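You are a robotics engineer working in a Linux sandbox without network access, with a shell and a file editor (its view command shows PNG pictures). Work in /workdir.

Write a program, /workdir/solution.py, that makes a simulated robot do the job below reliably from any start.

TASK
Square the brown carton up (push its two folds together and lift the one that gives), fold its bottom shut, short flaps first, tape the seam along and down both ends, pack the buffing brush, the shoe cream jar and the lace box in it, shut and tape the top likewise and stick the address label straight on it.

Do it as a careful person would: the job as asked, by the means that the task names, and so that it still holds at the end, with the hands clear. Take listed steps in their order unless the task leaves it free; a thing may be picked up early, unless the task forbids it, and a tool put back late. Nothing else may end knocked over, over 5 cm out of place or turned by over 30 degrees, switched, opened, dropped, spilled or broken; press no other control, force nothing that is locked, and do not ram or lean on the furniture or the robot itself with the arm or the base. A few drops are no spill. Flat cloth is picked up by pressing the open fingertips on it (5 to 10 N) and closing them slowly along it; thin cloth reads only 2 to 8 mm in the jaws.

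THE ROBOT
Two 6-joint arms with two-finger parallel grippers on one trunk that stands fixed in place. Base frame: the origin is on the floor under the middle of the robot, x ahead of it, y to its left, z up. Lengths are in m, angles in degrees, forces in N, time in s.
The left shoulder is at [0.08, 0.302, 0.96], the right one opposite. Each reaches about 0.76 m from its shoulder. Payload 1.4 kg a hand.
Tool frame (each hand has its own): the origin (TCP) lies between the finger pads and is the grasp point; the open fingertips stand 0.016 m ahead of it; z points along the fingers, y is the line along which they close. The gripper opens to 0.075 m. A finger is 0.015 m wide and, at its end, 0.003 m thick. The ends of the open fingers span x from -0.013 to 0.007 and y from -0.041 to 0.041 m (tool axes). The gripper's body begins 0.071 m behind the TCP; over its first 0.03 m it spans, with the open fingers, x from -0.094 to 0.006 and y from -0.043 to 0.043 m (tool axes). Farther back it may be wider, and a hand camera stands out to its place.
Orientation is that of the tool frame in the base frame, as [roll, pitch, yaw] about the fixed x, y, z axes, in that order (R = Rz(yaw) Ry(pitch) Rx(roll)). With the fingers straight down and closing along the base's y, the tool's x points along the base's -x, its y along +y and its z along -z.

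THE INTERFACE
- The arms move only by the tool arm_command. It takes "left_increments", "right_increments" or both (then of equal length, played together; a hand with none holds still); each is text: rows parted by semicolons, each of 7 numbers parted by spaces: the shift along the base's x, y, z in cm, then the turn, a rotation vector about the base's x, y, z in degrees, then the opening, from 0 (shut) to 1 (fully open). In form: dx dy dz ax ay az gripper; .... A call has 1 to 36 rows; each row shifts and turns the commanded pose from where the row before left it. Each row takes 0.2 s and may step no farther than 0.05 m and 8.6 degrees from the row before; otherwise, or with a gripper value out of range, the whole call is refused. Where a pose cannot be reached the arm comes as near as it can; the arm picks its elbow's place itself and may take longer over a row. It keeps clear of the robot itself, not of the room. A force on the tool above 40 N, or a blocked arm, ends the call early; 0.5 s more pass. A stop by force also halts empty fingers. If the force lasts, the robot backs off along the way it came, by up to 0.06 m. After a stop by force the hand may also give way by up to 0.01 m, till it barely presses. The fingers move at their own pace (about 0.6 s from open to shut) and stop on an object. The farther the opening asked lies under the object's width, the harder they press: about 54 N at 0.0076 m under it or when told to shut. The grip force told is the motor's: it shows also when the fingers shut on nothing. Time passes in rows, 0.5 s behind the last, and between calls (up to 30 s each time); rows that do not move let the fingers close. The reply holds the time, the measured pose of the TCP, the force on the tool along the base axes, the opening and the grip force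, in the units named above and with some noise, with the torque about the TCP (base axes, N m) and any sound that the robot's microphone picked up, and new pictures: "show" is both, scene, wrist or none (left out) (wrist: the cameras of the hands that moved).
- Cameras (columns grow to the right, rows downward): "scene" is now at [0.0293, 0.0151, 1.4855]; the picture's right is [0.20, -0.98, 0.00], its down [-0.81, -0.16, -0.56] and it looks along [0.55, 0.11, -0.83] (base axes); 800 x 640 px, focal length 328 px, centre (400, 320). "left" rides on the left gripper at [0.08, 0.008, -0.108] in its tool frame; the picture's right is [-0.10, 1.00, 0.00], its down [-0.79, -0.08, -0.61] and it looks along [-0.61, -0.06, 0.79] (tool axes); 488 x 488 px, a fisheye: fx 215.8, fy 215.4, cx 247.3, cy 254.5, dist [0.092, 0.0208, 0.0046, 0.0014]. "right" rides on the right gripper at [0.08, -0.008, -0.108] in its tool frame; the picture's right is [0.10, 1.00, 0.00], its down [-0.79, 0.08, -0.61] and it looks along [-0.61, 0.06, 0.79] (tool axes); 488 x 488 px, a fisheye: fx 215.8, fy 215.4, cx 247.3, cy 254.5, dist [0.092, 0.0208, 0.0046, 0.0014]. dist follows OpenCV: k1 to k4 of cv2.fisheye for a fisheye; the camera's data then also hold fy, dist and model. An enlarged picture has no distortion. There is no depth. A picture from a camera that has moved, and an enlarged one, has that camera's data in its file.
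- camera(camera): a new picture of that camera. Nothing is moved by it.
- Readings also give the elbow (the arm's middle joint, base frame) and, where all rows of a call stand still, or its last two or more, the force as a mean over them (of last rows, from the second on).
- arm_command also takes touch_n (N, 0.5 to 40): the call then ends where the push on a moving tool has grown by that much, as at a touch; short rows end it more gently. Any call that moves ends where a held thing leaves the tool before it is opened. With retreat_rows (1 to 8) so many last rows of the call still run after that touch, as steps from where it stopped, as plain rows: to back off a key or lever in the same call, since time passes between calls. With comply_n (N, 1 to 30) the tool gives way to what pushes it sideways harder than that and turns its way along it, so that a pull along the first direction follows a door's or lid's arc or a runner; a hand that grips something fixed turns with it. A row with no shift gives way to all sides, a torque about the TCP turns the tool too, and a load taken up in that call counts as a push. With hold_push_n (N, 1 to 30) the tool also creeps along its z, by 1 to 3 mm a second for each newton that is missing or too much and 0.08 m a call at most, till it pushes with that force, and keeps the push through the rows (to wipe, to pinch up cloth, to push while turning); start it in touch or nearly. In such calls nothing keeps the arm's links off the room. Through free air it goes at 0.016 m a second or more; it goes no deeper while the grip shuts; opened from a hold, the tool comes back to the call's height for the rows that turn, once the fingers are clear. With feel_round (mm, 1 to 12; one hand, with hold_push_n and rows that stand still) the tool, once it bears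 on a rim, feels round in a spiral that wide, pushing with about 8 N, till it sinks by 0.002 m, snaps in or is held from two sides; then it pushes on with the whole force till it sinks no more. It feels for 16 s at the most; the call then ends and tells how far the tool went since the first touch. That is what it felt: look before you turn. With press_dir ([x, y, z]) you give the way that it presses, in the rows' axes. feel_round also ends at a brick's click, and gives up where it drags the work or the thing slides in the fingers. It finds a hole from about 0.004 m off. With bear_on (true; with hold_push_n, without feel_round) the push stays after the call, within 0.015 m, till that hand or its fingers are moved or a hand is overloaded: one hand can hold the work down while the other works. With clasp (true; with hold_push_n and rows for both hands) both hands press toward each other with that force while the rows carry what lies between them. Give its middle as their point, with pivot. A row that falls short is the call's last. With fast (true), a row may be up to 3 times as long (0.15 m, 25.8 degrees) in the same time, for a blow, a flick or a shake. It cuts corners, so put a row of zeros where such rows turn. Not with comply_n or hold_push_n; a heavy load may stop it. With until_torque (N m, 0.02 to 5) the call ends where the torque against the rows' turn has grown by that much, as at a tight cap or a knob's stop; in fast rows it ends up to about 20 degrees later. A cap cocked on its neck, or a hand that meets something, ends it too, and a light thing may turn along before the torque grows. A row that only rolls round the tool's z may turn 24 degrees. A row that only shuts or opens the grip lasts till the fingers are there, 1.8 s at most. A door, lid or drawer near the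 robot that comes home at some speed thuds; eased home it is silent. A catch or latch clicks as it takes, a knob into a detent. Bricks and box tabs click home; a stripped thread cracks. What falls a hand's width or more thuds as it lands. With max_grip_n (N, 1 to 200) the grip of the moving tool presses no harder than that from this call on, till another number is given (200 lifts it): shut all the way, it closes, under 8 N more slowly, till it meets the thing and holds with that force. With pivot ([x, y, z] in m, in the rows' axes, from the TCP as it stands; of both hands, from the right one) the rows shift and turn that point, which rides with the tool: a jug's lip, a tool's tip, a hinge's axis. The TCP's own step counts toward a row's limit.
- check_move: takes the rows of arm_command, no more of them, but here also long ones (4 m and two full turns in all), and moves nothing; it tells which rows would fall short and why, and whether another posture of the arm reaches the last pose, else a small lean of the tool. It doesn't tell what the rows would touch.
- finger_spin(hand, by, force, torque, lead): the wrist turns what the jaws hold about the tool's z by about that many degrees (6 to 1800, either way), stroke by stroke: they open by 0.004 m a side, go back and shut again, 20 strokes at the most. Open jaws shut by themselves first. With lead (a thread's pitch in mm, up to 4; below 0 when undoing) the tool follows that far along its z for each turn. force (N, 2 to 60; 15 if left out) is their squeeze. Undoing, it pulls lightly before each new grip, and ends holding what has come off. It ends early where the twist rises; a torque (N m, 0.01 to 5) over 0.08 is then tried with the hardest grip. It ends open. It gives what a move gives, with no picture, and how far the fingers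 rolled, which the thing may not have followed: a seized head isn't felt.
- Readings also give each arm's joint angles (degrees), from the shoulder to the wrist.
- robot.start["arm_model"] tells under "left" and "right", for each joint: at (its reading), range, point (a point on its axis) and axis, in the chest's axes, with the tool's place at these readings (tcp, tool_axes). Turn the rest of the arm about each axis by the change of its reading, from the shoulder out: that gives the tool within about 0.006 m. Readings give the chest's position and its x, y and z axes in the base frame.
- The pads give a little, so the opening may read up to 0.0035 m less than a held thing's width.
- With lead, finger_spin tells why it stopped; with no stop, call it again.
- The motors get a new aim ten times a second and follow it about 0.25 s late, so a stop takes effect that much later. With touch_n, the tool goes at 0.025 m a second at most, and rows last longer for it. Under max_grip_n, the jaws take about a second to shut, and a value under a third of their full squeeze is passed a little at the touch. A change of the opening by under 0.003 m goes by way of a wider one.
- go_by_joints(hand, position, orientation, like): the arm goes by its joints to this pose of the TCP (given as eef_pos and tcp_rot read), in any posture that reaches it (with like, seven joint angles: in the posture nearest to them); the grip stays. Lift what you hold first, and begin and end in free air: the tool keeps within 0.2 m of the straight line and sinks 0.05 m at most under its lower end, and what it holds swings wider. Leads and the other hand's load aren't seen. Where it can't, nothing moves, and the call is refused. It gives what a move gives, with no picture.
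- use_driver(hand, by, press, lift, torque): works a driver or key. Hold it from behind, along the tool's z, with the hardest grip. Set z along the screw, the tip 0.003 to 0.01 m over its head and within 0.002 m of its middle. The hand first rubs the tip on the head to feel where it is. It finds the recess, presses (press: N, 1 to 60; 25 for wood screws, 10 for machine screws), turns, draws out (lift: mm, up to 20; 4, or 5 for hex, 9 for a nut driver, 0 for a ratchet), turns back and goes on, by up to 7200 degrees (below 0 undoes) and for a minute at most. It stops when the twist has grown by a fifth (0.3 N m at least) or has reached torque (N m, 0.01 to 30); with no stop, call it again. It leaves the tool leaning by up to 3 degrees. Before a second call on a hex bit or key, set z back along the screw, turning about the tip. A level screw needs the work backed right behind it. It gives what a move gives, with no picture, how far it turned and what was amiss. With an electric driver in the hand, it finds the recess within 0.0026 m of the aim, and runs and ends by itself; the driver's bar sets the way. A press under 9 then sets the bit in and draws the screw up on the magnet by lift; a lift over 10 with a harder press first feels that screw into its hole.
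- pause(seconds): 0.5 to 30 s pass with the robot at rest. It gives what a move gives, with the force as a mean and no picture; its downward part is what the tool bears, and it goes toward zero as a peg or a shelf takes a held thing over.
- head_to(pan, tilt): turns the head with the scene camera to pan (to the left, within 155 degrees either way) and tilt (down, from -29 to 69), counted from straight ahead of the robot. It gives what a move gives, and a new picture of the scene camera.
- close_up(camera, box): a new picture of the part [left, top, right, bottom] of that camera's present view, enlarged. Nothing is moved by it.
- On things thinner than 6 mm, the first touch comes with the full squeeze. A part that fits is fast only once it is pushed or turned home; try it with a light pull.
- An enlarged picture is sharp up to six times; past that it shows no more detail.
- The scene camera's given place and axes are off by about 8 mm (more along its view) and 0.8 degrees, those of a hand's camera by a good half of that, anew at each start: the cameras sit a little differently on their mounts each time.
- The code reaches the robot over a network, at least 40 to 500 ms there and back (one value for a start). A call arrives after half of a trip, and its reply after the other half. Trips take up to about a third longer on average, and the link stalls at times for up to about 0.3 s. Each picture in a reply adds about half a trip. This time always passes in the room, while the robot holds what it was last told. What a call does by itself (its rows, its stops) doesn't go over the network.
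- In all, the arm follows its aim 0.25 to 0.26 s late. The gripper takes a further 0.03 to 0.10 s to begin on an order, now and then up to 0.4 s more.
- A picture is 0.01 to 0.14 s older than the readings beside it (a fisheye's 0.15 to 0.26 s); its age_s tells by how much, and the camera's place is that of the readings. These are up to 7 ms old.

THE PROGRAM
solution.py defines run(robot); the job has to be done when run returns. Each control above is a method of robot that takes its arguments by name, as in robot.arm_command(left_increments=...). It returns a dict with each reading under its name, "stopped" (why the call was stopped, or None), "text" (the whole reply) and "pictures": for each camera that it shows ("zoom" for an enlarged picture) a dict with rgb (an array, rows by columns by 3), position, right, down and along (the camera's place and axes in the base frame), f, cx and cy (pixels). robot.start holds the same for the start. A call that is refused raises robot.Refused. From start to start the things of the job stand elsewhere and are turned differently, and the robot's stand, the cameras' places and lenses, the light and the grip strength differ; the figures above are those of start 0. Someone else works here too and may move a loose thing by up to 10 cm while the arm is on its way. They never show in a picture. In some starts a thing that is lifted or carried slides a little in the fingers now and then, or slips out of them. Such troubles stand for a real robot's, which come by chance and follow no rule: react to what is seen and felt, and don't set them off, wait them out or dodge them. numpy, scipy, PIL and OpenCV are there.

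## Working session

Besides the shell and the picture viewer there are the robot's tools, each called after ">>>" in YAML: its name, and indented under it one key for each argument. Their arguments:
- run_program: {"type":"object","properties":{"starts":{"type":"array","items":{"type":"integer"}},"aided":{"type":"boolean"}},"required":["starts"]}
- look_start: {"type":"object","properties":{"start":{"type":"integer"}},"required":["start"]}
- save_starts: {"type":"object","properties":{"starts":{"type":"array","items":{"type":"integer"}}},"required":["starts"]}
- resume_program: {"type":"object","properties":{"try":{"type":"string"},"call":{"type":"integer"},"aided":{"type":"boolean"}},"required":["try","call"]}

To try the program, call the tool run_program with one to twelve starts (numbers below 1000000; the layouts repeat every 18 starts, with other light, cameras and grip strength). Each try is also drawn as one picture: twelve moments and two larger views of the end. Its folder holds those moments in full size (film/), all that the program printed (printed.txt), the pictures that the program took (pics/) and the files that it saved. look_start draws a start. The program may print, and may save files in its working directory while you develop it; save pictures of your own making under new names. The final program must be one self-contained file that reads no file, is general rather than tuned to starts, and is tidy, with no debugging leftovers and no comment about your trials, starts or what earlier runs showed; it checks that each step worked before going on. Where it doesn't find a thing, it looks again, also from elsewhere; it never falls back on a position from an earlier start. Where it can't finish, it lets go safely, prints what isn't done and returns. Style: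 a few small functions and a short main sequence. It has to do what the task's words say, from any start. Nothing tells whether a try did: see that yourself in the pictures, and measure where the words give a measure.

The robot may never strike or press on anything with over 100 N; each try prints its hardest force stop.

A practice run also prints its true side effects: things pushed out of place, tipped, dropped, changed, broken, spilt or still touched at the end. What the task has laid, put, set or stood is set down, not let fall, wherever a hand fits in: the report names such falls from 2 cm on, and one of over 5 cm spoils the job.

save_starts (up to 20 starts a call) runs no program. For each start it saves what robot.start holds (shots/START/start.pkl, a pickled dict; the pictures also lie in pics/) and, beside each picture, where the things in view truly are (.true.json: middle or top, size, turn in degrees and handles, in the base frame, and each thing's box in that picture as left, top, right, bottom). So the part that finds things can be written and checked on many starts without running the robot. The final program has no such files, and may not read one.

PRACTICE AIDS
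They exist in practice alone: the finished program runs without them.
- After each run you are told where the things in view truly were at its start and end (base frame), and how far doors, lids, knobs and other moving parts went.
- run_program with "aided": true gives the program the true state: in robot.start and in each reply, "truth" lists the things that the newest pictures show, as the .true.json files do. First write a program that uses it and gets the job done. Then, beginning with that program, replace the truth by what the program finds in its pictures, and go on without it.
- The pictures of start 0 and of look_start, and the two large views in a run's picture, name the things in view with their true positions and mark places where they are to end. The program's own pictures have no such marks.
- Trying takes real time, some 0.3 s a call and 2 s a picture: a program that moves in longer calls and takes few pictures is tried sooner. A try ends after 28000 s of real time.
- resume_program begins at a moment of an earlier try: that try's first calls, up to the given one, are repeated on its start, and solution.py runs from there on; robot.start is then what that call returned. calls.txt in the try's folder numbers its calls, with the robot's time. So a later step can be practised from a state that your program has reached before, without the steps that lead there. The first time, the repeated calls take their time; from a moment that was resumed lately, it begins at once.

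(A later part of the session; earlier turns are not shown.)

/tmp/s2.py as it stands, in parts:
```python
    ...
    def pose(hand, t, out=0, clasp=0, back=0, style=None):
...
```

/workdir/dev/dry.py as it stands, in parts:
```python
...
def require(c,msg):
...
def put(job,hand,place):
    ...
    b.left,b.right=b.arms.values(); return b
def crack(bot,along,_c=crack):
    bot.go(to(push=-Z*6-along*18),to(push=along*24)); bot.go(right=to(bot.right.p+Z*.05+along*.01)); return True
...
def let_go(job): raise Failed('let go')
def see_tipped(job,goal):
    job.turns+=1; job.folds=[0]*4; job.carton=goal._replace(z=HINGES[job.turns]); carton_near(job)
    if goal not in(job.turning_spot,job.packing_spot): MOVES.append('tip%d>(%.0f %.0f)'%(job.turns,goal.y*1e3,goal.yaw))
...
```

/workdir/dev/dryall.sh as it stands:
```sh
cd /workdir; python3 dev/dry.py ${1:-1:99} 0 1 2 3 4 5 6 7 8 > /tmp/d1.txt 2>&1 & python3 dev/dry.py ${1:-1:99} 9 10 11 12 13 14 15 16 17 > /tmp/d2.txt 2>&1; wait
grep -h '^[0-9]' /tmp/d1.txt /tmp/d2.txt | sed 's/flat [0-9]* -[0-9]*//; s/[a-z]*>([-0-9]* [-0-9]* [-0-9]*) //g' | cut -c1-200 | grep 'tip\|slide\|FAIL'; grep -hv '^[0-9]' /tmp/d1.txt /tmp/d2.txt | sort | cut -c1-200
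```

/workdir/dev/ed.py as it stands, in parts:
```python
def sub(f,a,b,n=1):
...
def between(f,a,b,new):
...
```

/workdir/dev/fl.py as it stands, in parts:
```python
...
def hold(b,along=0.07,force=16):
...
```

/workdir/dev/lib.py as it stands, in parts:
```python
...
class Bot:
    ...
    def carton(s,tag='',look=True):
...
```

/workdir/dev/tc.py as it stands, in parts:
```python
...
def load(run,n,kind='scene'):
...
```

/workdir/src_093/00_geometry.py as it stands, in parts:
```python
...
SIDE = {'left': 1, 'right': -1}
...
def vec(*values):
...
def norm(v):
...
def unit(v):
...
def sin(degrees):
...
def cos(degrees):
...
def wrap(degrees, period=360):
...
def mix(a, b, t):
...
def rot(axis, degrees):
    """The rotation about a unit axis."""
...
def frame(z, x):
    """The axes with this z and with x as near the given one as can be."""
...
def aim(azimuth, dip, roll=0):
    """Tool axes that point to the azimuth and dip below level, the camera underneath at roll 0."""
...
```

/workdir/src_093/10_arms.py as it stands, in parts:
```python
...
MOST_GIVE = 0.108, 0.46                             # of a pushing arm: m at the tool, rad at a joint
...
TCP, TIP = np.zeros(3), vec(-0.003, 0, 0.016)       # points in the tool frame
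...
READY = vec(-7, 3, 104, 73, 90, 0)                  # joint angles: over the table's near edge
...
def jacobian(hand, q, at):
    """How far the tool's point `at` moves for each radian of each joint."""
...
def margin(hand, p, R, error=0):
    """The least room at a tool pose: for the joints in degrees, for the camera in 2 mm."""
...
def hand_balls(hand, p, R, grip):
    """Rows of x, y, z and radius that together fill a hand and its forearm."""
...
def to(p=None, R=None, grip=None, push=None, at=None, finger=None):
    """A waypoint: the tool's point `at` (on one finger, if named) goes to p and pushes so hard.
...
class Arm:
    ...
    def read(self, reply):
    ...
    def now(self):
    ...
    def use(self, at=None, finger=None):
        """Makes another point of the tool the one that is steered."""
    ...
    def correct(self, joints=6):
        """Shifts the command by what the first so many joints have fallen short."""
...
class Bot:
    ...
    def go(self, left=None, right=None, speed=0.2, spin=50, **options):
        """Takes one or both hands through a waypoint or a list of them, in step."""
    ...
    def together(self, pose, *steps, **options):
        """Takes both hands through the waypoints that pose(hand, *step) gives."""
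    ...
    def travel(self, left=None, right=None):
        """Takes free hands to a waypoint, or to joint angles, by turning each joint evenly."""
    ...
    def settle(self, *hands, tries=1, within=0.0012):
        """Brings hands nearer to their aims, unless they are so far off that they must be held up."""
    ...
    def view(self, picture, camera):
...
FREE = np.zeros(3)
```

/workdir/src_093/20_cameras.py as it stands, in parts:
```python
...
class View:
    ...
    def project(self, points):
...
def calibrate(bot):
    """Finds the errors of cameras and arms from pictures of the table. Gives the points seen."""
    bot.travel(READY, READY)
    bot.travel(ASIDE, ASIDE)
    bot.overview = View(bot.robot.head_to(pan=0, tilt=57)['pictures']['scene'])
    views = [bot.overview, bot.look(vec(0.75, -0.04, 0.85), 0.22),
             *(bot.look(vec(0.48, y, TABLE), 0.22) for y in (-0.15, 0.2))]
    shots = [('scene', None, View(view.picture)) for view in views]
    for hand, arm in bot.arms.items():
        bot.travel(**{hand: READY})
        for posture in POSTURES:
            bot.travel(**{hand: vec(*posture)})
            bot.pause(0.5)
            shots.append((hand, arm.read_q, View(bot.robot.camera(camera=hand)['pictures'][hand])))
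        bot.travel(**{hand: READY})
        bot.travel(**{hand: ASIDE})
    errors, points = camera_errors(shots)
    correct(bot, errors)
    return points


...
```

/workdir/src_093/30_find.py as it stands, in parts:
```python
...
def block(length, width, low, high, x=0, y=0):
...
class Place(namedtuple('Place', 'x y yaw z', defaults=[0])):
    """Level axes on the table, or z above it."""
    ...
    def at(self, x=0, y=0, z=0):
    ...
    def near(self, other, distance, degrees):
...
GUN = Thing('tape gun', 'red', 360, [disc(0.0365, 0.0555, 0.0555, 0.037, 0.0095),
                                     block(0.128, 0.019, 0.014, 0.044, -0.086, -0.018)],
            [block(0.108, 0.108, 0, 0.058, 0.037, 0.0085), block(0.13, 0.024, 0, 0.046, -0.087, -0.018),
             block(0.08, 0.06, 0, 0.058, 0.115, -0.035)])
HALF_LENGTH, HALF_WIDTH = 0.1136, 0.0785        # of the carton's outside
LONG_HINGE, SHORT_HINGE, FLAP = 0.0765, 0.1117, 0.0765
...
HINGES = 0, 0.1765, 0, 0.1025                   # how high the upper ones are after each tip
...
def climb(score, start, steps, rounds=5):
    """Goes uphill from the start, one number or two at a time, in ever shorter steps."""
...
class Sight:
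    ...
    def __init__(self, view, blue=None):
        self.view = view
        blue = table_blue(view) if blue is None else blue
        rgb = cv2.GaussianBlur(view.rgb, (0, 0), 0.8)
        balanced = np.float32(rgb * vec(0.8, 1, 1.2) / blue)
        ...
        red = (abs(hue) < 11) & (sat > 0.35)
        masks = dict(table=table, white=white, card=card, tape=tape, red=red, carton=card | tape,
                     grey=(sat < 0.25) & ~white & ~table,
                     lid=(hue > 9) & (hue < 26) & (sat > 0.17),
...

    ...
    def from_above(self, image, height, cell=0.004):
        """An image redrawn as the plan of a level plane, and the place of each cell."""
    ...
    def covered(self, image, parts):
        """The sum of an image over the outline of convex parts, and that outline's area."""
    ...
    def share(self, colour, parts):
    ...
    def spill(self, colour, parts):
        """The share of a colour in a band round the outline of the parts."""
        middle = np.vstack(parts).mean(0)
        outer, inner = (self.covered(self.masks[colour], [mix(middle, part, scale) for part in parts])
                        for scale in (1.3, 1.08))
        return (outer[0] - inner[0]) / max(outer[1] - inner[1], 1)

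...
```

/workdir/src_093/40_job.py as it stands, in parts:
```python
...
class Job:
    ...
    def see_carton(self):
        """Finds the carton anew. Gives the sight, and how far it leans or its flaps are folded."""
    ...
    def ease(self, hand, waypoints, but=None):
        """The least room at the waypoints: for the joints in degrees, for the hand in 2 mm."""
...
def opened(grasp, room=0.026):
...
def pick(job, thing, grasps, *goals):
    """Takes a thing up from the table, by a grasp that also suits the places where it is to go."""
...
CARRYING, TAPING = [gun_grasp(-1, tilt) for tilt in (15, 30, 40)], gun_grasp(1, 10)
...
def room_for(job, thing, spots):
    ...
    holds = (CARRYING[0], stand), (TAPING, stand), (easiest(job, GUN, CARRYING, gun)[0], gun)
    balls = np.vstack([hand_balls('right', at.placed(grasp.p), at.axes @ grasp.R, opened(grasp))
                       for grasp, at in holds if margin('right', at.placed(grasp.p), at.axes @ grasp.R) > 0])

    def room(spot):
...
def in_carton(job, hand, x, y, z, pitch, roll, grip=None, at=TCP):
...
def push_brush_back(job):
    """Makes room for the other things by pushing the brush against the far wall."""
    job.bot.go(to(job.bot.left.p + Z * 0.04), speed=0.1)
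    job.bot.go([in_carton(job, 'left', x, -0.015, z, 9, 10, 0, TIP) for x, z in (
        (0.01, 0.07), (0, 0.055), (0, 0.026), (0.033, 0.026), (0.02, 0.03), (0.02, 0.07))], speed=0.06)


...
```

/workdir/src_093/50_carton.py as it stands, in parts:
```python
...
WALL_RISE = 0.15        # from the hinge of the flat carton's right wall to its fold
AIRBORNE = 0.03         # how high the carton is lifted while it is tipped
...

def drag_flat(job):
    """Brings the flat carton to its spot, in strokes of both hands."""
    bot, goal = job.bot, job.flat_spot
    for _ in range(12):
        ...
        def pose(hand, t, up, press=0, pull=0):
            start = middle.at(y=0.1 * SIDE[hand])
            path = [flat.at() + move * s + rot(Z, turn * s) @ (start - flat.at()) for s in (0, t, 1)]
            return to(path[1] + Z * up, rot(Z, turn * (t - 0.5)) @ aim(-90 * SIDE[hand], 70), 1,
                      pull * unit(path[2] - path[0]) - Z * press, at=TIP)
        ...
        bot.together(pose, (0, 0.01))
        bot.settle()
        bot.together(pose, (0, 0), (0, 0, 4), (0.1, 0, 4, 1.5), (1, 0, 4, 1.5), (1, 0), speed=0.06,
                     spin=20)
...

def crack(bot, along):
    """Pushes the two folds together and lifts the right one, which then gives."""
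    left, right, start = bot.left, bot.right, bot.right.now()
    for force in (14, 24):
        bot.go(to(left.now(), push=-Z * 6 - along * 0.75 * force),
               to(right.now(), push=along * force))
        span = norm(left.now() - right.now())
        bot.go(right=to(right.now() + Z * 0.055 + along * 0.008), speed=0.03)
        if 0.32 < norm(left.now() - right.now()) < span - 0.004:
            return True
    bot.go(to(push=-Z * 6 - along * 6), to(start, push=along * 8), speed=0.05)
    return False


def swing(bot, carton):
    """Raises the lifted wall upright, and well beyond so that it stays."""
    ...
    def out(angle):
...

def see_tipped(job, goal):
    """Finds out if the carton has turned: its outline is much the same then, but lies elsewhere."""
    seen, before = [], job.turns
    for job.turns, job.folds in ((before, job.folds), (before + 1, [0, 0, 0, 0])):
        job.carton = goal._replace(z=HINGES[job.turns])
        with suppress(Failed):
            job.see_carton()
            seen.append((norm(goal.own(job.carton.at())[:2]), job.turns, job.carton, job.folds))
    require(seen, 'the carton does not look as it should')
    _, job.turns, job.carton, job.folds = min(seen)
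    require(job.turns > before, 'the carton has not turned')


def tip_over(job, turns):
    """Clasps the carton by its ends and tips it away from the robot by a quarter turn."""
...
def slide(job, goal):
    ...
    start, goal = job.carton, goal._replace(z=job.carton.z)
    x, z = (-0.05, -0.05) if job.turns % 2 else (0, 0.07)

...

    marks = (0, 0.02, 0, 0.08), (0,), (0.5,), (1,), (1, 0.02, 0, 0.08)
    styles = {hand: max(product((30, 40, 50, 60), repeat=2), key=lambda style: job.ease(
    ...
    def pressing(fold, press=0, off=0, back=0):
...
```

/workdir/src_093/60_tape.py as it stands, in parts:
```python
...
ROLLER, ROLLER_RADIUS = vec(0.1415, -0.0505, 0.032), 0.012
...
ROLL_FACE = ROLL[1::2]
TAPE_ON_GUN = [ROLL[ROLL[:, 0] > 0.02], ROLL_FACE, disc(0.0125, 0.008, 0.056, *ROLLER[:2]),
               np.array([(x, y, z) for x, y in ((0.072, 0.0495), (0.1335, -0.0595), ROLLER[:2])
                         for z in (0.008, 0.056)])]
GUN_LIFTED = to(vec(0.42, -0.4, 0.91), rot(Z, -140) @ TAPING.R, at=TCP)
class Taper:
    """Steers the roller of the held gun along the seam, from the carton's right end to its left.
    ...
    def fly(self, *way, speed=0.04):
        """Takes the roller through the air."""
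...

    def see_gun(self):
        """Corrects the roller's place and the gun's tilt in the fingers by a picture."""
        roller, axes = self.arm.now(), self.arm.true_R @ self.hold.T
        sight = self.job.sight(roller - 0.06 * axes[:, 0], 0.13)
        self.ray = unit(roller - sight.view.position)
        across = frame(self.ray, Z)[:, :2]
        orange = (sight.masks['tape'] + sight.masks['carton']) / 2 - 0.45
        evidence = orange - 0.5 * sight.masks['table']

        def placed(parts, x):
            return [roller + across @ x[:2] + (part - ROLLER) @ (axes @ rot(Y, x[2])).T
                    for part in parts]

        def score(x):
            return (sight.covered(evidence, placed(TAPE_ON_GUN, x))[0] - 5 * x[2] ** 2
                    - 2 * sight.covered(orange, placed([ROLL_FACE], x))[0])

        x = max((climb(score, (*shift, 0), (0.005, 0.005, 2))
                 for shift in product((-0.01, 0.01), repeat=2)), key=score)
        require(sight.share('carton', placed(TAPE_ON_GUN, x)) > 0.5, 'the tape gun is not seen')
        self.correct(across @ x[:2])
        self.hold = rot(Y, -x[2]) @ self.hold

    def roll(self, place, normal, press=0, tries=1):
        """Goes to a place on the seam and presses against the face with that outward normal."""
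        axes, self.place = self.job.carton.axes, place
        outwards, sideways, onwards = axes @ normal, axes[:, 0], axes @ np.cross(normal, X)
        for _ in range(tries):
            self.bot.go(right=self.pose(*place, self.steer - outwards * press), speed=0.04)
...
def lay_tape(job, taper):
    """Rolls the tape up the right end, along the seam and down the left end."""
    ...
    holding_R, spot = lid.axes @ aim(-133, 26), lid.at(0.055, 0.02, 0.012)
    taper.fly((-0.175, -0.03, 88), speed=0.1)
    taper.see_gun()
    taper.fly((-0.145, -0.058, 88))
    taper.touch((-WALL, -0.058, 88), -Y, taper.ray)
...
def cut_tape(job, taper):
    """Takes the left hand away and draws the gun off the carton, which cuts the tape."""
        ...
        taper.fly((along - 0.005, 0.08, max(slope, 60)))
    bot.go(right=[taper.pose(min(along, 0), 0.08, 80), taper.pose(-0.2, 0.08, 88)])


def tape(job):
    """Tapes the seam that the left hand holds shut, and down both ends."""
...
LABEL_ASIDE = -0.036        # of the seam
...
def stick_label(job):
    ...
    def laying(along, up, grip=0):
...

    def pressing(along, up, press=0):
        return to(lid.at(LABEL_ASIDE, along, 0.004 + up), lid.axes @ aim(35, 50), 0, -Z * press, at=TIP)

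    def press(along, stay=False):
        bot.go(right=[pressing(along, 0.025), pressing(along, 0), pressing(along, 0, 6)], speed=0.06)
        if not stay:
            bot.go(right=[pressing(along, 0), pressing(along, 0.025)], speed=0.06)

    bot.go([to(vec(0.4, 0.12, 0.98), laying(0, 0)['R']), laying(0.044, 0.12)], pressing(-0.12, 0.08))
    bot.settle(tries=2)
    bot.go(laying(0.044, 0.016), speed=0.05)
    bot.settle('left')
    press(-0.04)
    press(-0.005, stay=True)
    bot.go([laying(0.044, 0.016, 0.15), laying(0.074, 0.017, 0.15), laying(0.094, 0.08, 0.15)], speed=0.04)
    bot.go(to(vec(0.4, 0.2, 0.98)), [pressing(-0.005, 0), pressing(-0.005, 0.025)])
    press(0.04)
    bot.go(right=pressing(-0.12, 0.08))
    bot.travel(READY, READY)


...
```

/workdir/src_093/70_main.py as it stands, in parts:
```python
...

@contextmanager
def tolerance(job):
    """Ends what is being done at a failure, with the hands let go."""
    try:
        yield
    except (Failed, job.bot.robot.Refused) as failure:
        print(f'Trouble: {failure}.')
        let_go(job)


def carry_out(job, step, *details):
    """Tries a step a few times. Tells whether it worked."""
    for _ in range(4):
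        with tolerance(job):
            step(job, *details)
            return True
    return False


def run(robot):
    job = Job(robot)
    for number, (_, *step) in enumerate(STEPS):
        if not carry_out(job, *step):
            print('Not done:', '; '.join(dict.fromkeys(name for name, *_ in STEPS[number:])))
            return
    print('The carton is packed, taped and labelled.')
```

```bash
cd /workdir; cat > /tmp/e.py <<'E'
exec(open('/workdir/dev/ed.py').read())
sub('30',"red=red, carton=card | tape,\n                     grey=(sat < 0.25) & ~white & ~table,","red=red, carton=card | tape,\n                     lit=card & (value > 0.9), grey=(sat < 0.25) & ~white & ~table,")
between('50','def crack(','def swing(','''def crack(bot, along):
    """Pushes the two folds together and lifts the right one. Tells whether it gives."""
    left, right, start, spans = bot.left, bot.right, bot.right.now(), []
    for force, rise in (14, 0), (14, 0.055), (24, 0), (24, 0.03):
        bot.go(to(left.now(), push=-Z * 6 - along * 0.75 * force),
               to(right.now() + (Z + 0.15 * along) * rise, push=along * force), speed=0.03)
        spans.append(norm(left.now() - right.now()))
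        if spans[-1] < spans[0] - 0.004:
            return spans[-1] > 0.32         # any less, and the finger has slipped off
    bot.go(to(push=-Z * 6 - along * 6), to(start, push=along * 8), speed=0.05)
    return False


''')
between('50','def see_tipped(','def tip_over(','''def see_tipped(job, goal):
    """Finds out if the carton has turned: only when it lies is all its top bare card in the light."""
    sight, top = job.sight(goal.at(z=0.09), 0.2), [goal.placed(block(0.18, 0.16, 0.17, 0.17))]
    lies = sight.share('lit', top) > 0.82 * sight.share('carton', top)
    if lies == job.turns % 2:
        job.turns, job.folds = job.turns + 1, [0, 0, 0, 0]
    job.carton = goal._replace(z=HINGES[job.turns])
    job.see_carton()


''')
sub('50',"""    see_tipped(job, goal)
""","""    see_tipped(job, goal)
    require(job.turns == turns, 'the carton has not turned')
""")
sub('50',"x, z = (-0.05, -0.05) if job.turns % 2 else (0, 0.07)","x, z, dips = (-0.015, -0.05, (30, 45, 60)) if job.turns % 2 else (0, 0.07, (30, 42))")
between('50',"    marks = (0, 0.02, 0, 0.08), (0,), (0.5,)","    bot.settle()\n    bot.together(pose, (0,), (0, 0, 5)",'''    marks = (0, 0.025, 0, 0.08), (0, 0.025), (0.5,), (1, 0.02), (1, 0.02, 0, 0.08)
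    styles = {hand: max(product((60, 50, 70, 40, 30), dips), key=lambda style: min(15, job.ease(
        hand, [pose(hand, *mark, style=style) for mark in marks]))) for hand in SIDE}
    bot.together(pose, *marks[:2])
''')
between('60','    def see_gun(self):','    def roll(self','''    def see_gun(self):
        """Corrects the roller's place by a picture, unless the gun has turned far in the fingers."""
        roller, axes = self.arm.now(), self.arm.true_R @ self.hold.T
        sight = self.job.sight(roller - 0.06 * axes[:, 0], 0.13)
        self.ray = unit(roller - sight.view.position)
        across = frame(self.ray, Z)[:, :2]
        orange = (sight.masks['tape'] + sight.masks['carton']) / 2 - 0.45
        evidence = orange - 0.5 * sight.masks['table']

        def placed(parts, x):
            return [self.arm.true_p + across @ x[:2] + (part - TAPING.p) @ (axes @ rot(Y, x[2])).T
                    for part in parts]

        def score(x):
            return (sight.covered(evidence, placed(TAPE_ON_GUN, x))[0]
                    - 2 * sight.covered(orange, placed([ROLL_FACE], x))[0]
                    - np.sum((x / (0.0007, 0.0007, 0.7)) ** 2))

        x = max((climb(score, (0, 0, tilt), (0.005, 0.005, 2)) for tilt in range(-8, 33, 8)),
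                key=score)
        if (abs(x) > (0.02, 0.02, 8)).any() or sight.share('carton', placed(TAPE_ON_GUN, x)) < 0.5:
            print('Trouble: the tape gun does not lie right in the fingers.')
            return False
        self.correct(placed([ROLLER], x)[0] - roller)
        self.hold = rot(Y, -x[2]) @ self.hold
        return True

''')
sub('60',"""    taper.fly((-0.175, -0.03, 88), speed=0.1)
    taper.see_gun()
""","")
sub('60',"""    bot.go(right=[taper.pose(min(along, 0), 0.08, 80), taper.pose(-0.2, 0.08, 88)])
""","""    bot.go(right=taper.pose(min(along, 0), 0.08, 80))
""")
between('60','def tape(job):',"    bot.travel(READY, READY)\n    sight = job.see_carton()[0]\n    seam",'''@contextmanager
def gun_in_hand(job):
    """Holds the gun's roller before the carton's right end, and lays the gun down afterwards."""
    bot, taper = job.bot, Taper(job)
    pick(job, GUN, [TAPING])
    bot.right.load = 4, bot.right.load[1]
    upright = to(job.carton.at(-0.05, -0.23, 0.19), taper.pose(*taper.place)['R'])
    bot.go(right=[GUN_LIFTED, upright], spin=40)
    bot.right.use(TAPING.R.T @ (ROLLER - TAPING.p))
    try:
        taper.fly(taper.place, speed=0.2)
        job.see_carton()
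        taper.fly((-0.175, -0.03, 88), speed=0.1)
        yield taper
    finally:
        bot.go(right=taper.pose(-0.2, 0.08, 88))
        bot.travel(right=GUN_LIFTED)
        put(job, 'right', job.gun_stand)


def tape(job):
    """Tapes the seam that the left hand holds shut, and down both ends."""
    bot = job.bot
    job.see_carton()
    for _ in range(3):
        with gun_in_hand(job) as taper:
            if taper.see_gun():
                try:
                    lay_tape(job, taper)
                finally:
                    cut_tape(job, taper)
                break
    require(taper.rips, 'the tape gun does not stay put in the fingers')
''')
E
python3 /tmp/e.py; cat dev/ed.py; git -C /workdir status 2>/dev/null | head -n 2; diff -r src src_093 | head -n 5; cat dev/dry.py | head -n 80
```

```text
def sub(f,a,b,n=1):
    import glob
    f=glob.glob('/workdir/src/%s*'%f)[0]
    s=open(f).read(); assert s.count(a)>=1,(f,a); assert n==0 or s.count(a)==n,(f,a,s.count(a)); open(f,'w').write(s.replace(a,b))
def between(f,a,b,new):
    import glob
    f=glob.glob('/workdir/src/%s*'%f)[0]
    s=open(f).read(); i=s.index(a); j=s.index(b,i) if b else len(s); open(f,'w').write(s[:i]+new+s[j:])
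diff -r src/30_find.py src_093/30_find.py
132c132
<                      lit=card & (value > 0.9), grey=(sat < 0.25) & ~white & ~table,
---
>                      grey=(sat < 0.25) & ~white & ~table,
# kinematic dry run of all layouts: margins and clearances
exec(open('/workdir/dev/off.py').read())
import inspect
G=globals(); REC={}; CUR=dict(job=None,step='')
class FakeRobot:
    Refused=Exception
def where():
    names=[(f.function,f.lineno) for f in inspect.stack(0) if f.filename.startswith('src/') and f.filename[4:6] in('40','50','60','70')]
    return '%s:%d'%names[0]+('<'+names[1][0] if len(names)>1 else '')
def note(kind,val,limit,txt=''):
    if val<limit:
        k=(CUR['step'],kind,where()); 
        if val<REC.get(k,(99,))[0]: REC[k]=(val,txt)
def fread(a,reply):
    pass
_cmd=Arm.command
def fcmd(a):
    r=_cmd(a); job=CUR['job']; p=a.p-a.R@a.point(); a.true_p,a.true_R,a.true_q=p,a.R,a.q; a.gap=a.grip*OPENING
    held=job.held.get(a.hand)
    if held: a.gap=held[1].width
    note('give '+a.hand[0],1000*(0.11-norm(r[0]-p)),0)
    q=a.q; m=np.minimum(q-LIMITS[:,0],LIMITS[:,1]-q); note('limit '+a.hand[0],m.min(),1.5,'J%d'%(m.argmin()+1)); note('straight '+a.hand[0],q[2]-14,8)
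    balls=hand_balls(a.hand,p,a.R,max(a.grip,a.gap/OPENING)); a.balls=balls
    for t,pl in job.places.items():
        if t is FLAT or t is CUR.get('but') or t in [h[0] for h in job.held.values()]: continue
        d=distance(balls[:,:3],pl,t.bulk)-balls[:,3]; note('near %s %s'%(a.hand[0],t.name.split()[-1]),1000*d.min(),6,'b%d'%d.argmin())
    o=job.bot.arms[OTHER[a.hand]]
    if hasattr(o,'balls'): note('hands',1000*(norm(balls[:,None,:3]-o.balls[None,:,:3])-balls[:,3,None]-o.balls[None,:,3]).min(),8)
    if job.carton is not None and job.turns%2:
        c=job.carton._replace(z=0); note('carton '+a.hand[0],1000*(distance(balls[8:,:3],c,[block(2*HALF_WIDTH,2*HALF_LENGTH,0,job.carton.z)])-balls[8:,3]).min(),3 if 'pack' not in CUR['step'] else -99)
    if job.carton is not None and where().startswith(('tip_over','slide','pack','tape','stick','square','pick','hover','take_label')) and any(f.function=='travel' for f in inspect.stack(0)):
        c=job.carton._replace(z=0); up=job.turns%2; top=(job.carton.z+FLAP*(job.folds[0]<80)) if up else 2*HALF_WIDTH
        note('travel '+a.hand[0],1000*(distance(balls[:,:3],c,[block(2*HALF_WIDTH if up else 0.254,2*HALF_LENGTH,0,top)])-balls[:,3]).min(),10)
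    if held:
        th,g=held; R=a.R@g.R.T; pts=p+(np.vstack(th.bulk)-g.p)@R.T
        if th is GUN and job.carton and job.turns%2 and where().startswith(('tape','put','cut','hover','take')): note('gun-carton',1000*distance(pts,job.carton._replace(z=0),[block(2*HALF_WIDTH,2*HALF_LENGTH,0,job.carton.z)]).min(),30)
        for t,pl in job.places.items():
            if t is not FLAT and t is not th: note('load %s-%s'%(th.name.split()[-1],t.name.split()[-1]),1000*distance(pts,pl,t.bulk).min(),3)
    return r
Arm.command=fcmd
Bot.send=lambda *a,**k: None; Bot.pause=lambda *a,**k: None; Bot.heard=lambda *a: True
def require(c,msg):
    if not c and ('reach' in msg): raise Failed(msg)
def carton_near(job):
    if job.carton is None: return
    parts=np.vstack(job.carton_parts((*job.carton[:3],*(job.folds if job.turns%2 else [0]))))
    for t,pl in job.places.items():
        if t is not FLAT and t not in [h[0] for h in job.held.values()]: note('carton-'+t.name.split()[-1],1000*distance(parts,pl,t.bulk).min(),12)
Job.see_carton=lambda j,*a,**k: (carton_near(j),(NS(share=lambda *a:1),vec(0,0,0,0)))[1]
Job.find=lambda j,t,*a,**k: j.places[t]
Taper.see_gun=lambda t,**k: setattr(t,'ray',unit(vec(.6,-.3,-.7)))
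def look_down(job,hand,thing): return job.places[thing]
def see_flat(job):
    f=job.places[FLAT]
    if CUR.get('dragged'):
        g=job.flat_spot; f=job.places[FLAT]=Place(g.x,g.y,f.yaw+np.clip(g.yaw-f.yaw,-25,25))
    CUR['dragged']=1; out=f.placed(np.array([(x,y,0.006) for x in np.linspace(-.127,.127,9) for y in np.linspace(-.185,.185,13)]))
    for t,pl in job.places.items():
        if t is not FLAT: note('flat-'+t.name.split()[-1],1000*distance(out,pl,t.bulk).min(),5)
    return f
def wrapbut(name,which):
    old=G[name]
    def new(job,*a,**k):
        keep=CUR.get('but'); CUR['but']=which(job,*a); r=old(job,*a,**k); CUR['but']=keep; return r
    G[name]=new
wrapbut('pick',lambda j,t,*a:t); wrapbut('put',lambda j,h,*a:j.held[h][0]); wrapbut('take_label',lambda j:LABEL)
_put=put
def put(job,hand,place):
    if CUR['step'].startswith(('make room','lay the tape')): MOVES.append('%s>(%.0f %.0f %.0f)'%(job.held[hand][0].name.split()[-1],place.x*1e3,place.y*1e3,place.yaw))
    return _put(job,hand,place)
def fake_bot():
    b=Bot.__new__(Bot); b.arms={}
    for h in SIDE:
        p,R=tool_pose(h,READY); b.arms[h]=Arm(h,{h+'_eef_pos':p,h+'_tcp_rot':Rotation.from_matrix(R).as_euler('xyz',degrees=True),h+'_finger_gap':0.075,h+'_grip_force':0,h+'_joint angles':np.insert(READY,2,0)})
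    b.left,b.right=b.arms.values(); return b
def crack(bot,along,_c=crack):
    bot.go(to(push=-Z*6-along*18),to(push=along*24)); bot.go(right=to(bot.right.p+Z*.05+along*.01)); return True
def take_folds(bot,carton,*a,_t=take_folds):
    with suppress(Failed): _t(bot,carton,*a)
    bot.go(right=to(carton.at(-0.01,-0.185,0.01)))
```

```bash
cd /workdir; sed -n 80,200p dev/dry.py; awk 'length>100{print FILENAME": "FNR": "length}' src/*.py | wc -l; cat src/00* src/20*
```

```text
    bot.go(right=to(carton.at(-0.01,-0.185,0.01)))
def let_go(job): raise Failed('let go')
def see_tipped(job,goal):
    job.turns+=1; job.folds=[0]*4; job.carton=goal._replace(z=HINGES[job.turns]); carton_near(job)
    if goal not in(job.turning_spot,job.packing_spot): MOVES.append('tip%d>(%.0f %.0f)'%(job.turns,goal.y*1e3,goal.yaw))
label_turn=lambda j:None
def label(job): stick_label(job)
STEPS[25]=(STEPS[25][0],label)
_slide=slide
def slide(job,goal):
    if 'stand' in CUR['step'] or 'side' in CUR['step']: MOVES.append('slide%d'%job.turns)
    _slide(job,goal)
args=sys.argv[1:]; first,last=(int(x) for x in args[0].split(':')) if args else (1,99)
ALL={}
for n in ([int(a) for a in args[1:]] or range(18)):
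    job=fake_job(n); job.bot=fake_bot(); job.bot.places=job.places; CUR.update(job=job,dragged=0); REC.clear(); MOVES=[]; t0=time.time(); fail=''
    for i,(name,step,*a) in list(enumerate(STEPS))[1:last]:
        CUR['step']=name
        if i==first: REC.clear()
        try: step(job,*a)
        except Failed as e:
            import traceback; fail='FAILED %s %s %s'%(name,e,[(f.name,f.lineno) for f in traceback.extract_tb(e.__traceback__) if f.filename[4:6] in('40','50','60','70')]); break
    print(n,'flat %.0f %.0f'%(job.flat_spot.x*1e3,job.flat_spot.y*1e3),' '.join(MOVES),'%.0fs'%(time.time()-t0),fail)
    for k,v in REC.items(): ALL.setdefault(k,[]).append('%d:%.0f%s'%(n,*v))
for k,v in ALL.items(): print(k,' '.join(v))
27
"""Squares up, tapes, packs and labels a shipping carton with two arms.

Lengths are in m, angles in degrees and forces in N, all in the base frame unless said otherwise.
"""
from collections import namedtuple
from contextlib import contextmanager, suppress
from dataclasses import dataclass
from itertools import product

import cv2
import numpy as np
from scipy.optimize import least_squares
from scipy.spatial.transform import Rotation

X, Y, Z = np.eye(3)
TABLE = 0.74
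SIDE = {'left': 1, 'right': -1}
OTHER = {'left': 'right', 'right': 'left'}


class Failed(Exception):
    """A step did not have the effect that it should have."""


def require(condition, complaint):
    if not condition:
        raise Failed(complaint)


# ---------------------------------------------------------------- geometry

def vec(*values):
    return np.array(values, float)


def norm(v):
    return np.linalg.norm(v, axis=-1)


def unit(v):
    return v / norm(v)


def sin(degrees):
    return np.sin(np.radians(degrees))


def cos(degrees):
    return np.cos(np.radians(degrees))


def bearing(v):
    return np.degrees(np.arctan2(v[1], v[0]))


def wrap(degrees, period=360):
    return (degrees + period / 2) % period - period / 2


def mix(a, b, t):
    return a + (b - a) * t


def skew(v):
    return np.array([[0, -v[2], v[1]], [v[2], 0, -v[0]], [-v[1], v[0], 0]])


def rot(axis, degrees):
    """The rotation about a unit axis."""
    K = skew(axis)
    return np.eye(3) + sin(degrees) * K + (1 - cos(degrees)) * K @ K


def from_rotvec(degrees):
    return Rotation.from_rotvec(degrees, degrees=True).as_matrix()


def turn_between(start, end):
    return Rotation.from_matrix(end @ start.T).as_rotvec(degrees=True)


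def frame(z, x):
    """The axes with this z and with x as near the given one as can be."""
    z = unit(z)
    x = unit(x - z * (x @ z))
    return np.column_stack([x, skew(z) @ x, z])


def aim(azimuth, dip, roll=0):
    """Tool axes that point to the azimuth and dip below level, the camera underneath at roll 0."""
    return rot(Z, azimuth) @ rot(Y, dip) @ rot(X, roll) @ frame(X, -Z)


DOWN = aim(0, 90)


# ---------------------------------------------------------------- the cameras

POSTURES = [(56, 35, 104, -10, 138, -96), (25, 3, 124, 7, 127, -99), (-6, 1, 126, 6, 57, -59),
            (-19, 27, 93, 65, 17, -92), (28, 31, 61, 74, 81, -63), (24, 4, 99, 65, 95, -34),
            (53, 56, 49, 61, 148, 23), (42, 28, 79, 62, 99, 106), (40, 13, 121, 3, 128, 95),
            (14, 22, 142, -57, 72, 62), (22, 29, 108, 2, 54, 102), (13, 0, 118, 40, 46, 98),
            (-30, 14, 136, 28, 19, 77), (21, 45, 76, 46, 30, 31)]
FINGERS_IN_PICTURE = np.array([(170, 205), (200, 205), (205, 345), (300, 345), (300, 205),
                               (340, 205), (430, 300), (430, 488), (70, 488), (70, 300)])


class View:
    """A picture with its camera's place and lens."""

    def __init__(self, picture, position=None, axes=None):
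        self.picture, self.rgb, self.f = picture, picture['rgb'], picture['f']
        self.size = self.rgb.shape[1::-1]
        self.position = np.array(picture['position']) if position is None else position
        given = np.column_stack([picture[axis] for axis in ('right', 'down', 'along')])
        self.axes = given if axes is None else axes
        self.centre = vec(picture['cx'], picture['cy']) - 0.5
        self.scale = vec(self.f, picture.get('fy', self.f))
        self.fisheye = [*picture['dist'][::-1], 1] if 'dist' in picture else None

    def carried(self, old, new):
        """The view with the hand that carries the camera at a new pose in place of the old."""
        turn = new[1] @ old[1].T
        return View(self.picture, new[0] + turn @ (self.position - old[0]), turn @ self.axes)

    def mounted(self, error):
        """The view corrected by a shift and a turn of the camera on its mount."""
        return View(self.picture, self.position + self.axes @ error[:3],
                    self.axes @ from_rotvec(error[3:6]))

    def project(self, points):
        d = (points - self.position) @ self.axes
        if self.fisheye is None:
            return self.centre + self.scale * d[..., :2] / d[..., 2:]
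        r = norm(d[..., :2])[..., None] + 1e-12
        angle = np.arctan2(r, d[..., 2:])
        angle = angle * np.polyval(self.fisheye, angle ** 2)
        return self.centre + self.scale * angle * d[..., :2] / r

    def rays(self, pixels):
        """Unit directions of pixels, in the camera's axes."""
        d = (pixels - self.centre) / self.scale
        r = norm(d)[..., None] + 1e-9
        angle = np.arctan(r)
        if self.fisheye is not None:
            grid = np.linspace(0, 1.4, 400)
            angle = np.interp(r, grid * np.polyval(self.fisheye, grid ** 2), grid)
        return np.concatenate([np.sin(angle) * d / r, np.cos(angle)], -1)


def features(view):
    grey = cv2.cvtColor(view.rgb, cv2.COLOR_RGB2GRAY)
    mask = None
    if view.fisheye is not None:
        mask = cv2.circle(np.zeros_like(grey), tuple(map(int, view.centre)), 262, 255, -1)
        cv2.fillPoly(mask, [FINGERS_IN_PICTURE], 0)
    sift = cv2.SIFT_create(1300, contrastThreshold=0.015, enable_precise_upscale=True)
    points, looks = sift.detectAndCompute(grey, mask)
    return view.rays(np.array([p.pt for p in points])), np.sqrt(looks / looks.sum(1)[:, None])


def ray_miss(baseline, a, b):
    """The angle in radians by which two rays fail to meet."""
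    na, nb = np.cross(baseline, a), np.cross(baseline, b)
    return (na * b).sum(-1) / np.sqrt((na ** 2).sum(-1) + (nb ** 2).sum(-1) + 1e-12)


def shared_features(views):
    """Rows of two view numbers and the two rays to a feature that both views show."""
    found, rows = [features(view) for view in views], []
    for i, j in zip(*np.tril_indices(len(views), -1)):
        baseline = views[j].position - views[i].position
        likeness = found[i][1] @ found[j][1].T
        own, best = np.arange(len(likeness)), likeness.argmax(1)
        first, mutual = likeness[own, best], likeness.argmax(0)[best] == own
        likeness[own, best] = 0
        clear = mutual & (1 - first < 0.64 * (1 - likeness.max(1)))
        a, b = found[i][0][clear], found[j][0][best[clear]]
        near = abs(ray_miss(baseline, a @ views[i].axes.T, b @ views[j].axes.T)) < 0.2
        a, b = a[near], b[near]
        if len(a) < 12 or norm(baseline) < 0.02:
            continue
        _, good = cv2.findEssentialMat(a[:, :2] / a[:, 2:], b[:, :2] / b[:, 2:], np.eye(3),
                                       cv2.RANSAC, 0.999, 0.006)
        if good is not None and good.sum() >= 12:
            kept = np.flatnonzero(good)
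            rows += [(i, j, *a[k], *b[k]) for k in kept[::1 + len(kept) // 60]]
    require(len(rows) > 300, 'the cameras see too little in common')
    return np.array(rows)


def camera_errors(shots):
    """The errors of mounts and joint readings that make all pictures agree, and the points seen.

    A shot is a camera's name, the joint readings of its arm and its view.
    """
    rows = shared_features([view for _, _, view in shots])
    i, j = rows[:, :2].astype(int).T
    of_hand = [0.004] * 3 + [0.4] * 3 + [0.5, 0.5, 0.5, 3, 3, 4, 0.012, 0.012, 0.006]
    spread = np.r_[[0.008] * 3, [0.8] * 3, of_hand, of_hand]
    read = [None if q is None else tool_pose(camera, q) for camera, q, _ in shots]

    def named(x):
        return dict(zip(('scene', *SIDE), np.split(x * spread, [6, 21])))

    def rays(x):
        errors, views = named(x), []
        for (camera, q, view), pose in zip(shots, read):
            if q is not None:
                p, R = tool_pose(camera, q + errors[camera][6:12])
                view = view.carried(pose, (p + errors[camera][12:], R))
            views.append(view.mounted(errors[camera]))
        places, axes = np.array([v.position for v in views]), np.array([v.axes for v in views])
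        return (places[j] - places[i], np.einsum('nij,nj->ni', axes[i], rows[:, 2:5]),
                np.einsum('nij,nj->ni', axes[j], rows[:, 5:]), places[i])

    def misfit(x, scale):
        miss = ray_miss(*rays(x)[:3]) / scale
        return np.r_[0.5 * np.sign(miss) * np.sqrt(np.log1p(miss ** 2)), x]

    x = np.zeros(len(spread))
    for scale in (0.05, 0.015, 0.005, 0.0025):
        x = least_squares(misfit, x, args=(scale,), max_nfev=8, ftol=1e-4).x
    baseline, a, b, origin = rays(x)
    miss, normal = abs(ray_miss(baseline, a, b)), np.cross(a, b)
    require(np.median(miss) < 0.005, 'the pictures do not agree')
    depth = (np.cross(baseline, b) * normal).sum(1) / ((normal ** 2).sum(1) + 1e-12)
    return named(x), (origin + a * depth[:, None])[(miss < 0.004) & (norm(normal) > 0.25)]


def calibrate(bot):
    """Finds the errors of cameras and arms from pictures of the table. Gives the points seen."""
    bot.travel(READY, READY)
    bot.travel(ASIDE, ASIDE)
    bot.overview = View(bot.robot.head_to(pan=0, tilt=57)['pictures']['scene'])
    views = [bot.overview, bot.look(vec(0.75, -0.04, 0.85), 0.22),
             *(bot.look(vec(0.48, y, TABLE), 0.22) for y in (-0.15, 0.2))]
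    shots = [('scene', None, View(view.picture)) for view in views]
    for hand, arm in bot.arms.items():
        bot.travel(**{hand: READY})
        for posture in POSTURES:
            bot.travel(**{hand: vec(*posture)})
            bot.pause(0.5)
            shots.append((hand, arm.read_q, View(bot.robot.camera(camera=hand)['pictures'][hand])))
        bot.travel(**{hand: READY})
        bot.travel(**{hand: ASIDE})
    errors, points = camera_errors(shots)
    correct(bot, errors)
    return points


def correct(bot, errors):
    """Adds errors of the mounts, and for the hands of their arms' readings, to those known."""
    for camera, error in errors.items():
        bot.mounts[camera] = bot.mounts[camera] + error[:6]
    for hand, arm in bot.arms.items():
        arm.error = arm.error + errors[hand][6:]
        arm.read(bot.reply)
        arm.p, arm.R, arm.q = arm.now(), arm.true_R, arm.true_q
```

```bash
cd /workdir; awk 'length>100{print FILENAME": "FNR": "$0}' src/*.py | cut -c5-; python3 -m pyflakes --version 2>&1 | head -n1; cat dev/build.sh; cat dev/x_ends.py
```

```text
10_arms.py: 7: MOST_GIVE = 0.108, 0.46                             # of a pushing arm: m at the tool, rad at a joint
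10_arms.py: 186:         torque /= max(1, *vec(norm(jacobian(self.hand, q, TCP) @ give), abs(give).max()) / MOST_GIVE)
10_arms.py: 282:         """Brings hands nearer to their aims, unless they are so far off that they must be held up."""
30_find.py: 60:             [block(0.108, 0.108, 0, 0.058, 0.037, 0.0085), block(0.13, 0.024, 0, 0.046, -0.087, -0.018),
30_find.py: 73:     return [body + np.outer(body[:, 2], vec(0, sin(lean), cos(lean) - 1)) - Y * HALF_WIDTH * sin(lean)]
30_find.py: 164:         plan, points = self.from_above(evidence, np.mean([p[:, 2].max() for p in thing.parts]), cell)
30_find.py: 197:         outer, inner = (self.covered(self.masks[colour], [mix(middle, part, scale) for part in parts])
40_job.py: 74:                     and sight.spill('carton', parts) < 0.25 and self.carton.near(Place(*x[:3]), 0.15, 60)):
40_job.py: 134: # The tool's place and axes in the thing's axes, the thing's width there, its weight and the squeeze.
40_job.py: 162:     """Brings an open hand over a thing that may be moved meanwhile. Gives the grasp and the place."""
40_job.py: 293:                        for grasp, at in holds if margin('right', at.placed(grasp.p), at.axes @ grasp.R) > 0])
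40_job.py: 363:         (0.01, 0.07), (0, 0.055), (0, 0.026), (0.033, 0.026), (0.02, 0.03), (0.02, 0.07))], speed=0.06)
50_carton.py: 14:     band = np.array(list(product(np.linspace(-0.012, 0.012, 7), np.linspace(0.06, 0.16, 40), [0.012])))
50_carton.py: 15:     pixels = [np.int32(np.clip(view.project(flat.placed(band * (1, side, 1))), 0, vec(*view.size) - 1))
50_carton.py: 17:     right, left = (np.subtract(*np.percentile(view.rgb[v, u, 0], (60, 10))) for u, v in map(np.transpose, pixels))
50_carton.py: 33:             path = [flat.at() + move * s + rot(Z, turn * s) @ (start - flat.at()) for s in (0, t, 1)]
50_carton.py: 110:     bot.go([to(left.now() + along * 0.02 + Z * 0.06, push=FREE), to(left.now() + along * 0.1 + Z * 0.19)],
50_carton.py: 113:     beyond = [to(top + WALL_RISE * (out(angle) - Z) - along * back, push=-Z * 3) for angle, back in (
50_carton.py: 142:     The lower fingertips press harder, so that the carton's weight turns it the same way as the hands.
50_carton.py: 168:     """Finds out if the carton has turned: only when it lies is all its top bare card in the light."""
50_carton.py: 194:         bot.together(pose, *((t, AIRBORNE, 0, 10) for t in np.linspace(0, 1, 10)), speed=0.1, spin=30)
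50_carton.py: 247:     return lid.placed(X * flap * LONG_HINGE + rot(Y, -flap * fold) @ vec(flap * (0.004 + off), along, radius))
60_tape.py: 41:         """Corrects the roller's place by a picture, unless the gun has turned far in the fingers."""
60_tape.py: 239:         return to(lid.at(LABEL_ASIDE, along, 0.004 + up), lid.axes @ aim(35, 50), 0, -Z * press, at=TIP)
60_tape.py: 242:         bot.go(right=[pressing(along, 0.025), pressing(along, 0), pressing(along, 0, 6)], speed=0.06)
60_tape.py: 246:     bot.go([to(vec(0.4, 0.12, 0.98), laying(0, 0)['R']), laying(0.044, 0.12)], pressing(-0.12, 0.08))
60_tape.py: 252:     bot.go([laying(0.044, 0.016, 0.15), laying(0.074, 0.017, 0.15), laying(0.094, 0.08, 0.15)], speed=0.04)
python3.13: No module named pyflakes
#!/bin/bash
# build.sh [extra files]: src/*.py plus extras
cd /workdir; cat src/*.py "$@" > solution.py; python3 -m py_compile solution.py && python3 -m pyflakes solution.py 2>/dev/null | grep -v redefinition; true

def _taped(r,job):
  with suppress(Failed,job.bot.robot.Refused):
    b,lid=job.bot,job.carton
    b.travel(right=to(vec(0.5,-0.33,0.94),aim(45,70),at=TCP)); b.pause(0.5); v=b.look_from('right'); m=v.project(lid.at(0,-HALF_LENGTH,-0.04))
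    z=b.view(b.robot.close_up(camera='right',box=[int(m[0]-60),int(m[1]-60),int(m[0]+60),int(m[1]+60)])['pictures']['zoom'],'right'); b.travel(right=READY); ims=[]
    for s,view in ((-1,z),(1,b.look(lid.at(),0.2))):
        u,w=np.meshgrid(np.arange(-0.08,0.08,0.0007),np.arange(0.012,-0.11,-0.0007)); px=np.float32(view.project(lid.placed(np.dstack([-u*s,u*0+s*HALF_LENGTH,w]))))
        g=cv2.remap(view.rgb,px,None,cv2.INTER_LINEAR); g=np.uint8(np.clip(g*(170/np.percentile(g,80)),0,255))
        for h in (0,0.025,0.05,0.075): cv2.line(g,(0,int((h+0.012)/0.0007)),(25,int((h+0.012)/0.0007)),(255,0,0),1)
        ims.append(g)
    cv2.imwrite('ends%d.png'%job.turns,np.hstack(ims)[...,::-1])
after(G,'tape',_taped)
```

```bash
cd /workdir; cat > /tmp/e.py <<'E'
exec(open('/workdir/dev/ed.py').read())
sub('10',"# of a pushing arm: m at the tool, rad at a joint","# in a push: m at the tool, rad at a joint")
sub('10',"""        torque /= max(1, *vec(norm(jacobian(self.hand, q, TCP) @ give), abs(give).max()) / MOST_GIVE)
""","""        gives = vec(norm(jacobian(self.hand, q, TCP) @ give), abs(give).max())
        torque /= max(1, *gives / MOST_GIVE)
""")
sub('10','"""Brings hands nearer to their aims, unless they are so far off that they must be held up."""','"""Brings hands nearer to their aims, unless something seems to hold them up."""')
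sub('30',"""            [block(0.108, 0.108, 0, 0.058, 0.037, 0.0085), block(0.13, 0.024, 0, 0.046, -0.087, -0.018),
""","""            [block(0.108, 0.108, 0, 0.058, 0.037, 0.0085),
             block(0.13, 0.024, 0, 0.046, -0.087, -0.018),
""")
sub('30',"""    return [body + np.outer(body[:, 2], vec(0, sin(lean), cos(lean) - 1)) - Y * HALF_WIDTH * sin(lean)]
""","""    shear = np.outer(body[:, 2], vec(0, sin(lean), cos(lean) - 1))
    return [body + shear - Y * HALF_WIDTH * sin(lean)]
""")
sub('30',"""        plan, points = self.from_above(evidence, np.mean([p[:, 2].max() for p in thing.parts]), cell)
""","""        height = np.mean([part[:, 2].max() for part in thing.parts])
        plan, points = self.from_above(evidence, height, cell)
""")
sub('30',"""        middle = np.vstack(parts).mean(0)
        outer, inner = (self.covered(self.masks[colour], [mix(middle, part, scale) for part in parts])
""","""        mask, middle = self.masks[colour], np.vstack(parts).mean(0)
        outer, inner = (self.covered(mask, [mix(middle, part, scale) for part in parts])
""")
sub('40',"""                    and sight.spill('carton', parts) < 0.25 and self.carton.near(Place(*x[:3]), 0.15, 60)):
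""","""                    and sight.spill('carton', parts) < 0.25
                    and self.carton.near(Place(*x[:3]), 0.15, 60)):
""")
sub('40',"# The tool's place and axes in the thing's axes, the thing's width there, its weight and the squeeze.","# The tool's place and axes in the thing's axes, its width there, its weight and the squeeze.")
sub('40','"""Brings an open hand over a thing that may be moved meanwhile. Gives the grasp and the place."""','"""Brings an open hand over a thing that may be moved meanwhile. Gives grasp and place."""')
sub('40',"""    balls = np.vstack([hand_balls('right', at.placed(grasp.p), at.axes @ grasp.R, opened(grasp))
                       for grasp, at in holds if margin('right', at.placed(grasp.p), at.axes @ grasp.R) > 0])
""","""    poses = [('right', at.placed(grasp.p), at.axes @ grasp.R) for grasp, at in holds]
    balls = np.vstack([hand_balls(*pose, opened(TAPING)) for pose in poses if margin(*pose) > 0])
""")
sub('40',"""    job.bot.go(to(job.bot.left.p + Z * 0.04), speed=0.1)
    job.bot.go([in_carton(job, 'left', x, -0.015, z, 9, 10, 0, TIP) for x, z in (
        (0.01, 0.07), (0, 0.055), (0, 0.026), (0.033, 0.026), (0.02, 0.03), (0.02, 0.07))], speed=0.06)
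""","""    way = (0.01, 0.07), (0, 0.055), (0, 0.026), (0.033, 0.026), (0.02, 0.03), (0.02, 0.07)
    job.bot.go(to(job.bot.left.p + Z * 0.04), speed=0.1)
    job.bot.go([in_carton(job, 'left', x, -0.015, z, 9, 10, 0, TIP) for x, z in way], speed=0.06)
""")
between('50',"    band = np.array(list(product(","\n\ndef drag_flat",'''    band = np.array([*product(np.linspace(-0.012, 0.012, 7), np.linspace(0.06, 0.16, 40), [0.012])])

    def ink(side):
        pixels = view.project(flat.placed(band * (1, side, 1)))
        u, v = np.int32(np.clip(pixels, 0, vec(*view.size) - 1)).T
        return np.subtract(*np.percentile(view.rgb[v, u, 0], (60, 10)))

    return flat._replace(yaw=wrap(flat.yaw + 180 * (ink(1) > ink(-1))))
''')
sub('50',"""            start = middle.at(y=0.1 * SIDE[hand])
            path = [flat.at() + move * s + rot(Z, turn * s) @ (start - flat.at()) for s in (0, t, 1)]
""","""            lever = middle.at(y=0.1 * SIDE[hand]) - flat.at()
            path = [flat.at() + move * s + rot(Z, turn * s) @ lever for s in (0, t, 1)]
""")
sub('50',"""    bot.go([to(left.now() + along * 0.02 + Z * 0.06, push=FREE), to(left.now() + along * 0.1 + Z * 0.19)],
           speed=0.1)
    top = right.now()
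    beyond = [to(top + WALL_RISE * (out(angle) - Z) - along * back, push=-Z * 3) for angle, back in (
        (105, 0), (120, 0), (130, 0.025), (145, 0.06), (130, 0.06), (115, 0.06), (100, 0.06))]
""","""    bot.go([to(left.now() + along * 0.02 + Z * 0.06, push=FREE),
            to(left.now() + along * 0.1 + Z * 0.19)], speed=0.1)
    way = (105, 0), (120, 0), (130, 0.025), (145, 0.06), (130, 0.06), (115, 0.06), (100, 0.06)
    beyond = [to(right.now() + WALL_RISE * (out(angle) - Z) - along * back, push=-Z * 3)
              for angle, back in way]
""")
sub('50',"The lower fingertips press harder, so that the carton's weight turns it the same way as the hands.","The lower fingertips press harder, so that the carton's weight helps to turn it.")
sub('50','"""Finds out if the carton has turned: only when it lies is all its top bare card in the light."""','"""Finds out if the carton has turned: only when it lies is its top all bare, lit card."""')
sub('50',"""        bot.together(pose, *((t, AIRBORNE, 0, 10) for t in np.linspace(0, 1, 10)), speed=0.1, spin=30)
""","""        bot.together(pose, *((t, AIRBORNE, 0, 10) for t in np.linspace(0, 1, 10)), speed=0.1,
                     spin=30)
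""")
sub('50',"""    return lid.placed(X * flap * LONG_HINGE + rot(Y, -flap * fold) @ vec(flap * (0.004 + off), along, radius))
""","""    on_face = vec(flap * (0.004 + off), along, radius)
    return lid.placed(X * flap * LONG_HINGE + rot(Y, -flap * fold) @ on_face)
""")
sub('60','''"""Corrects the roller's place by a picture, unless the gun has turned far in the fingers."""''','''"""Corrects the roller's place by a picture. Tells whether the gun lies fit for use."""''')
between('60',"    def pressing(along, up, press=0):\n        return to(lid.at(LABEL_ASIDE","    bot.go(to(vec(0.4, 0.2, 0.98))",'''    def pressing(along, up, press=0):
        return to(lid.at(LABEL_ASIDE, along, 0.004 + up), lid.axes @ aim(35, 50), 0, -Z * press,
                  at=TIP)

    def press(along, stay=False):
        way = [pressing(along, 0.025), pressing(along, 0)]
        bot.go(right=[*way, pressing(along, 0, 6)], speed=0.06)
        if not stay:
            bot.go(right=way[::-1], speed=0.06)

    bot.go([to(vec(0.4, 0.12, 0.98), laying(0, 0)['R']), laying(0.044, 0.12)],
           pressing(-0.12, 0.08))
    bot.settle(tries=2)
    bot.go(laying(0.044, 0.016), speed=0.05)
    bot.settle('left')
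    press(-0.04)
    press(-0.005, stay=True)
    bot.go([laying(0.044, 0.016, 0.15), laying(0.074, 0.017, 0.15), laying(0.094, 0.08, 0.15)],
           speed=0.04)
''')
import re
s=open('/workdir/dev/dry.py').read().replace("setattr(t,'ray',unit(vec(.6,-.3,-.7)))","setattr(t,'ray',unit(vec(.6,-.3,-.7))) or True"); open('/workdir/dev/dry.py','w').write(s)
E
python3 /tmp/e.py; awk 'length>100{print FILENAME": "FNR": "$0}' src/*.py; bash dev/dryall.sh 2>&1 | cut -c1-230 | grep -i "fail\|slide\|error\|Trace\|^[0-9]\|gun_in\|cut_tape"
```

```text
0  tip1>(-30 -3) 9s 
1  tip1>(-30 -3) 10s 
2  tip3>(-57 -3) 8s 
4  tip3>(-30 -3) 8s 
5  tip1>(-30 -3) 8s 
7  tip1>(-57 -3) tip3>(-30 -3) 10s 
8  tip1>(-30 -3) 9s 
10  slide0 tip2>(-57 -3) tip3>(-57 -3) 9s 
11  slide0 tip2>(-57 -3) tip3>(-57 -3) 9s 
13  slide0 tip2>(-30 -3) slide2 tip3>(-30 -3) 11s 
14  slide0 tip2>(-57 -3) 11s 
15  tip1>(-30 -3) 7s 
```

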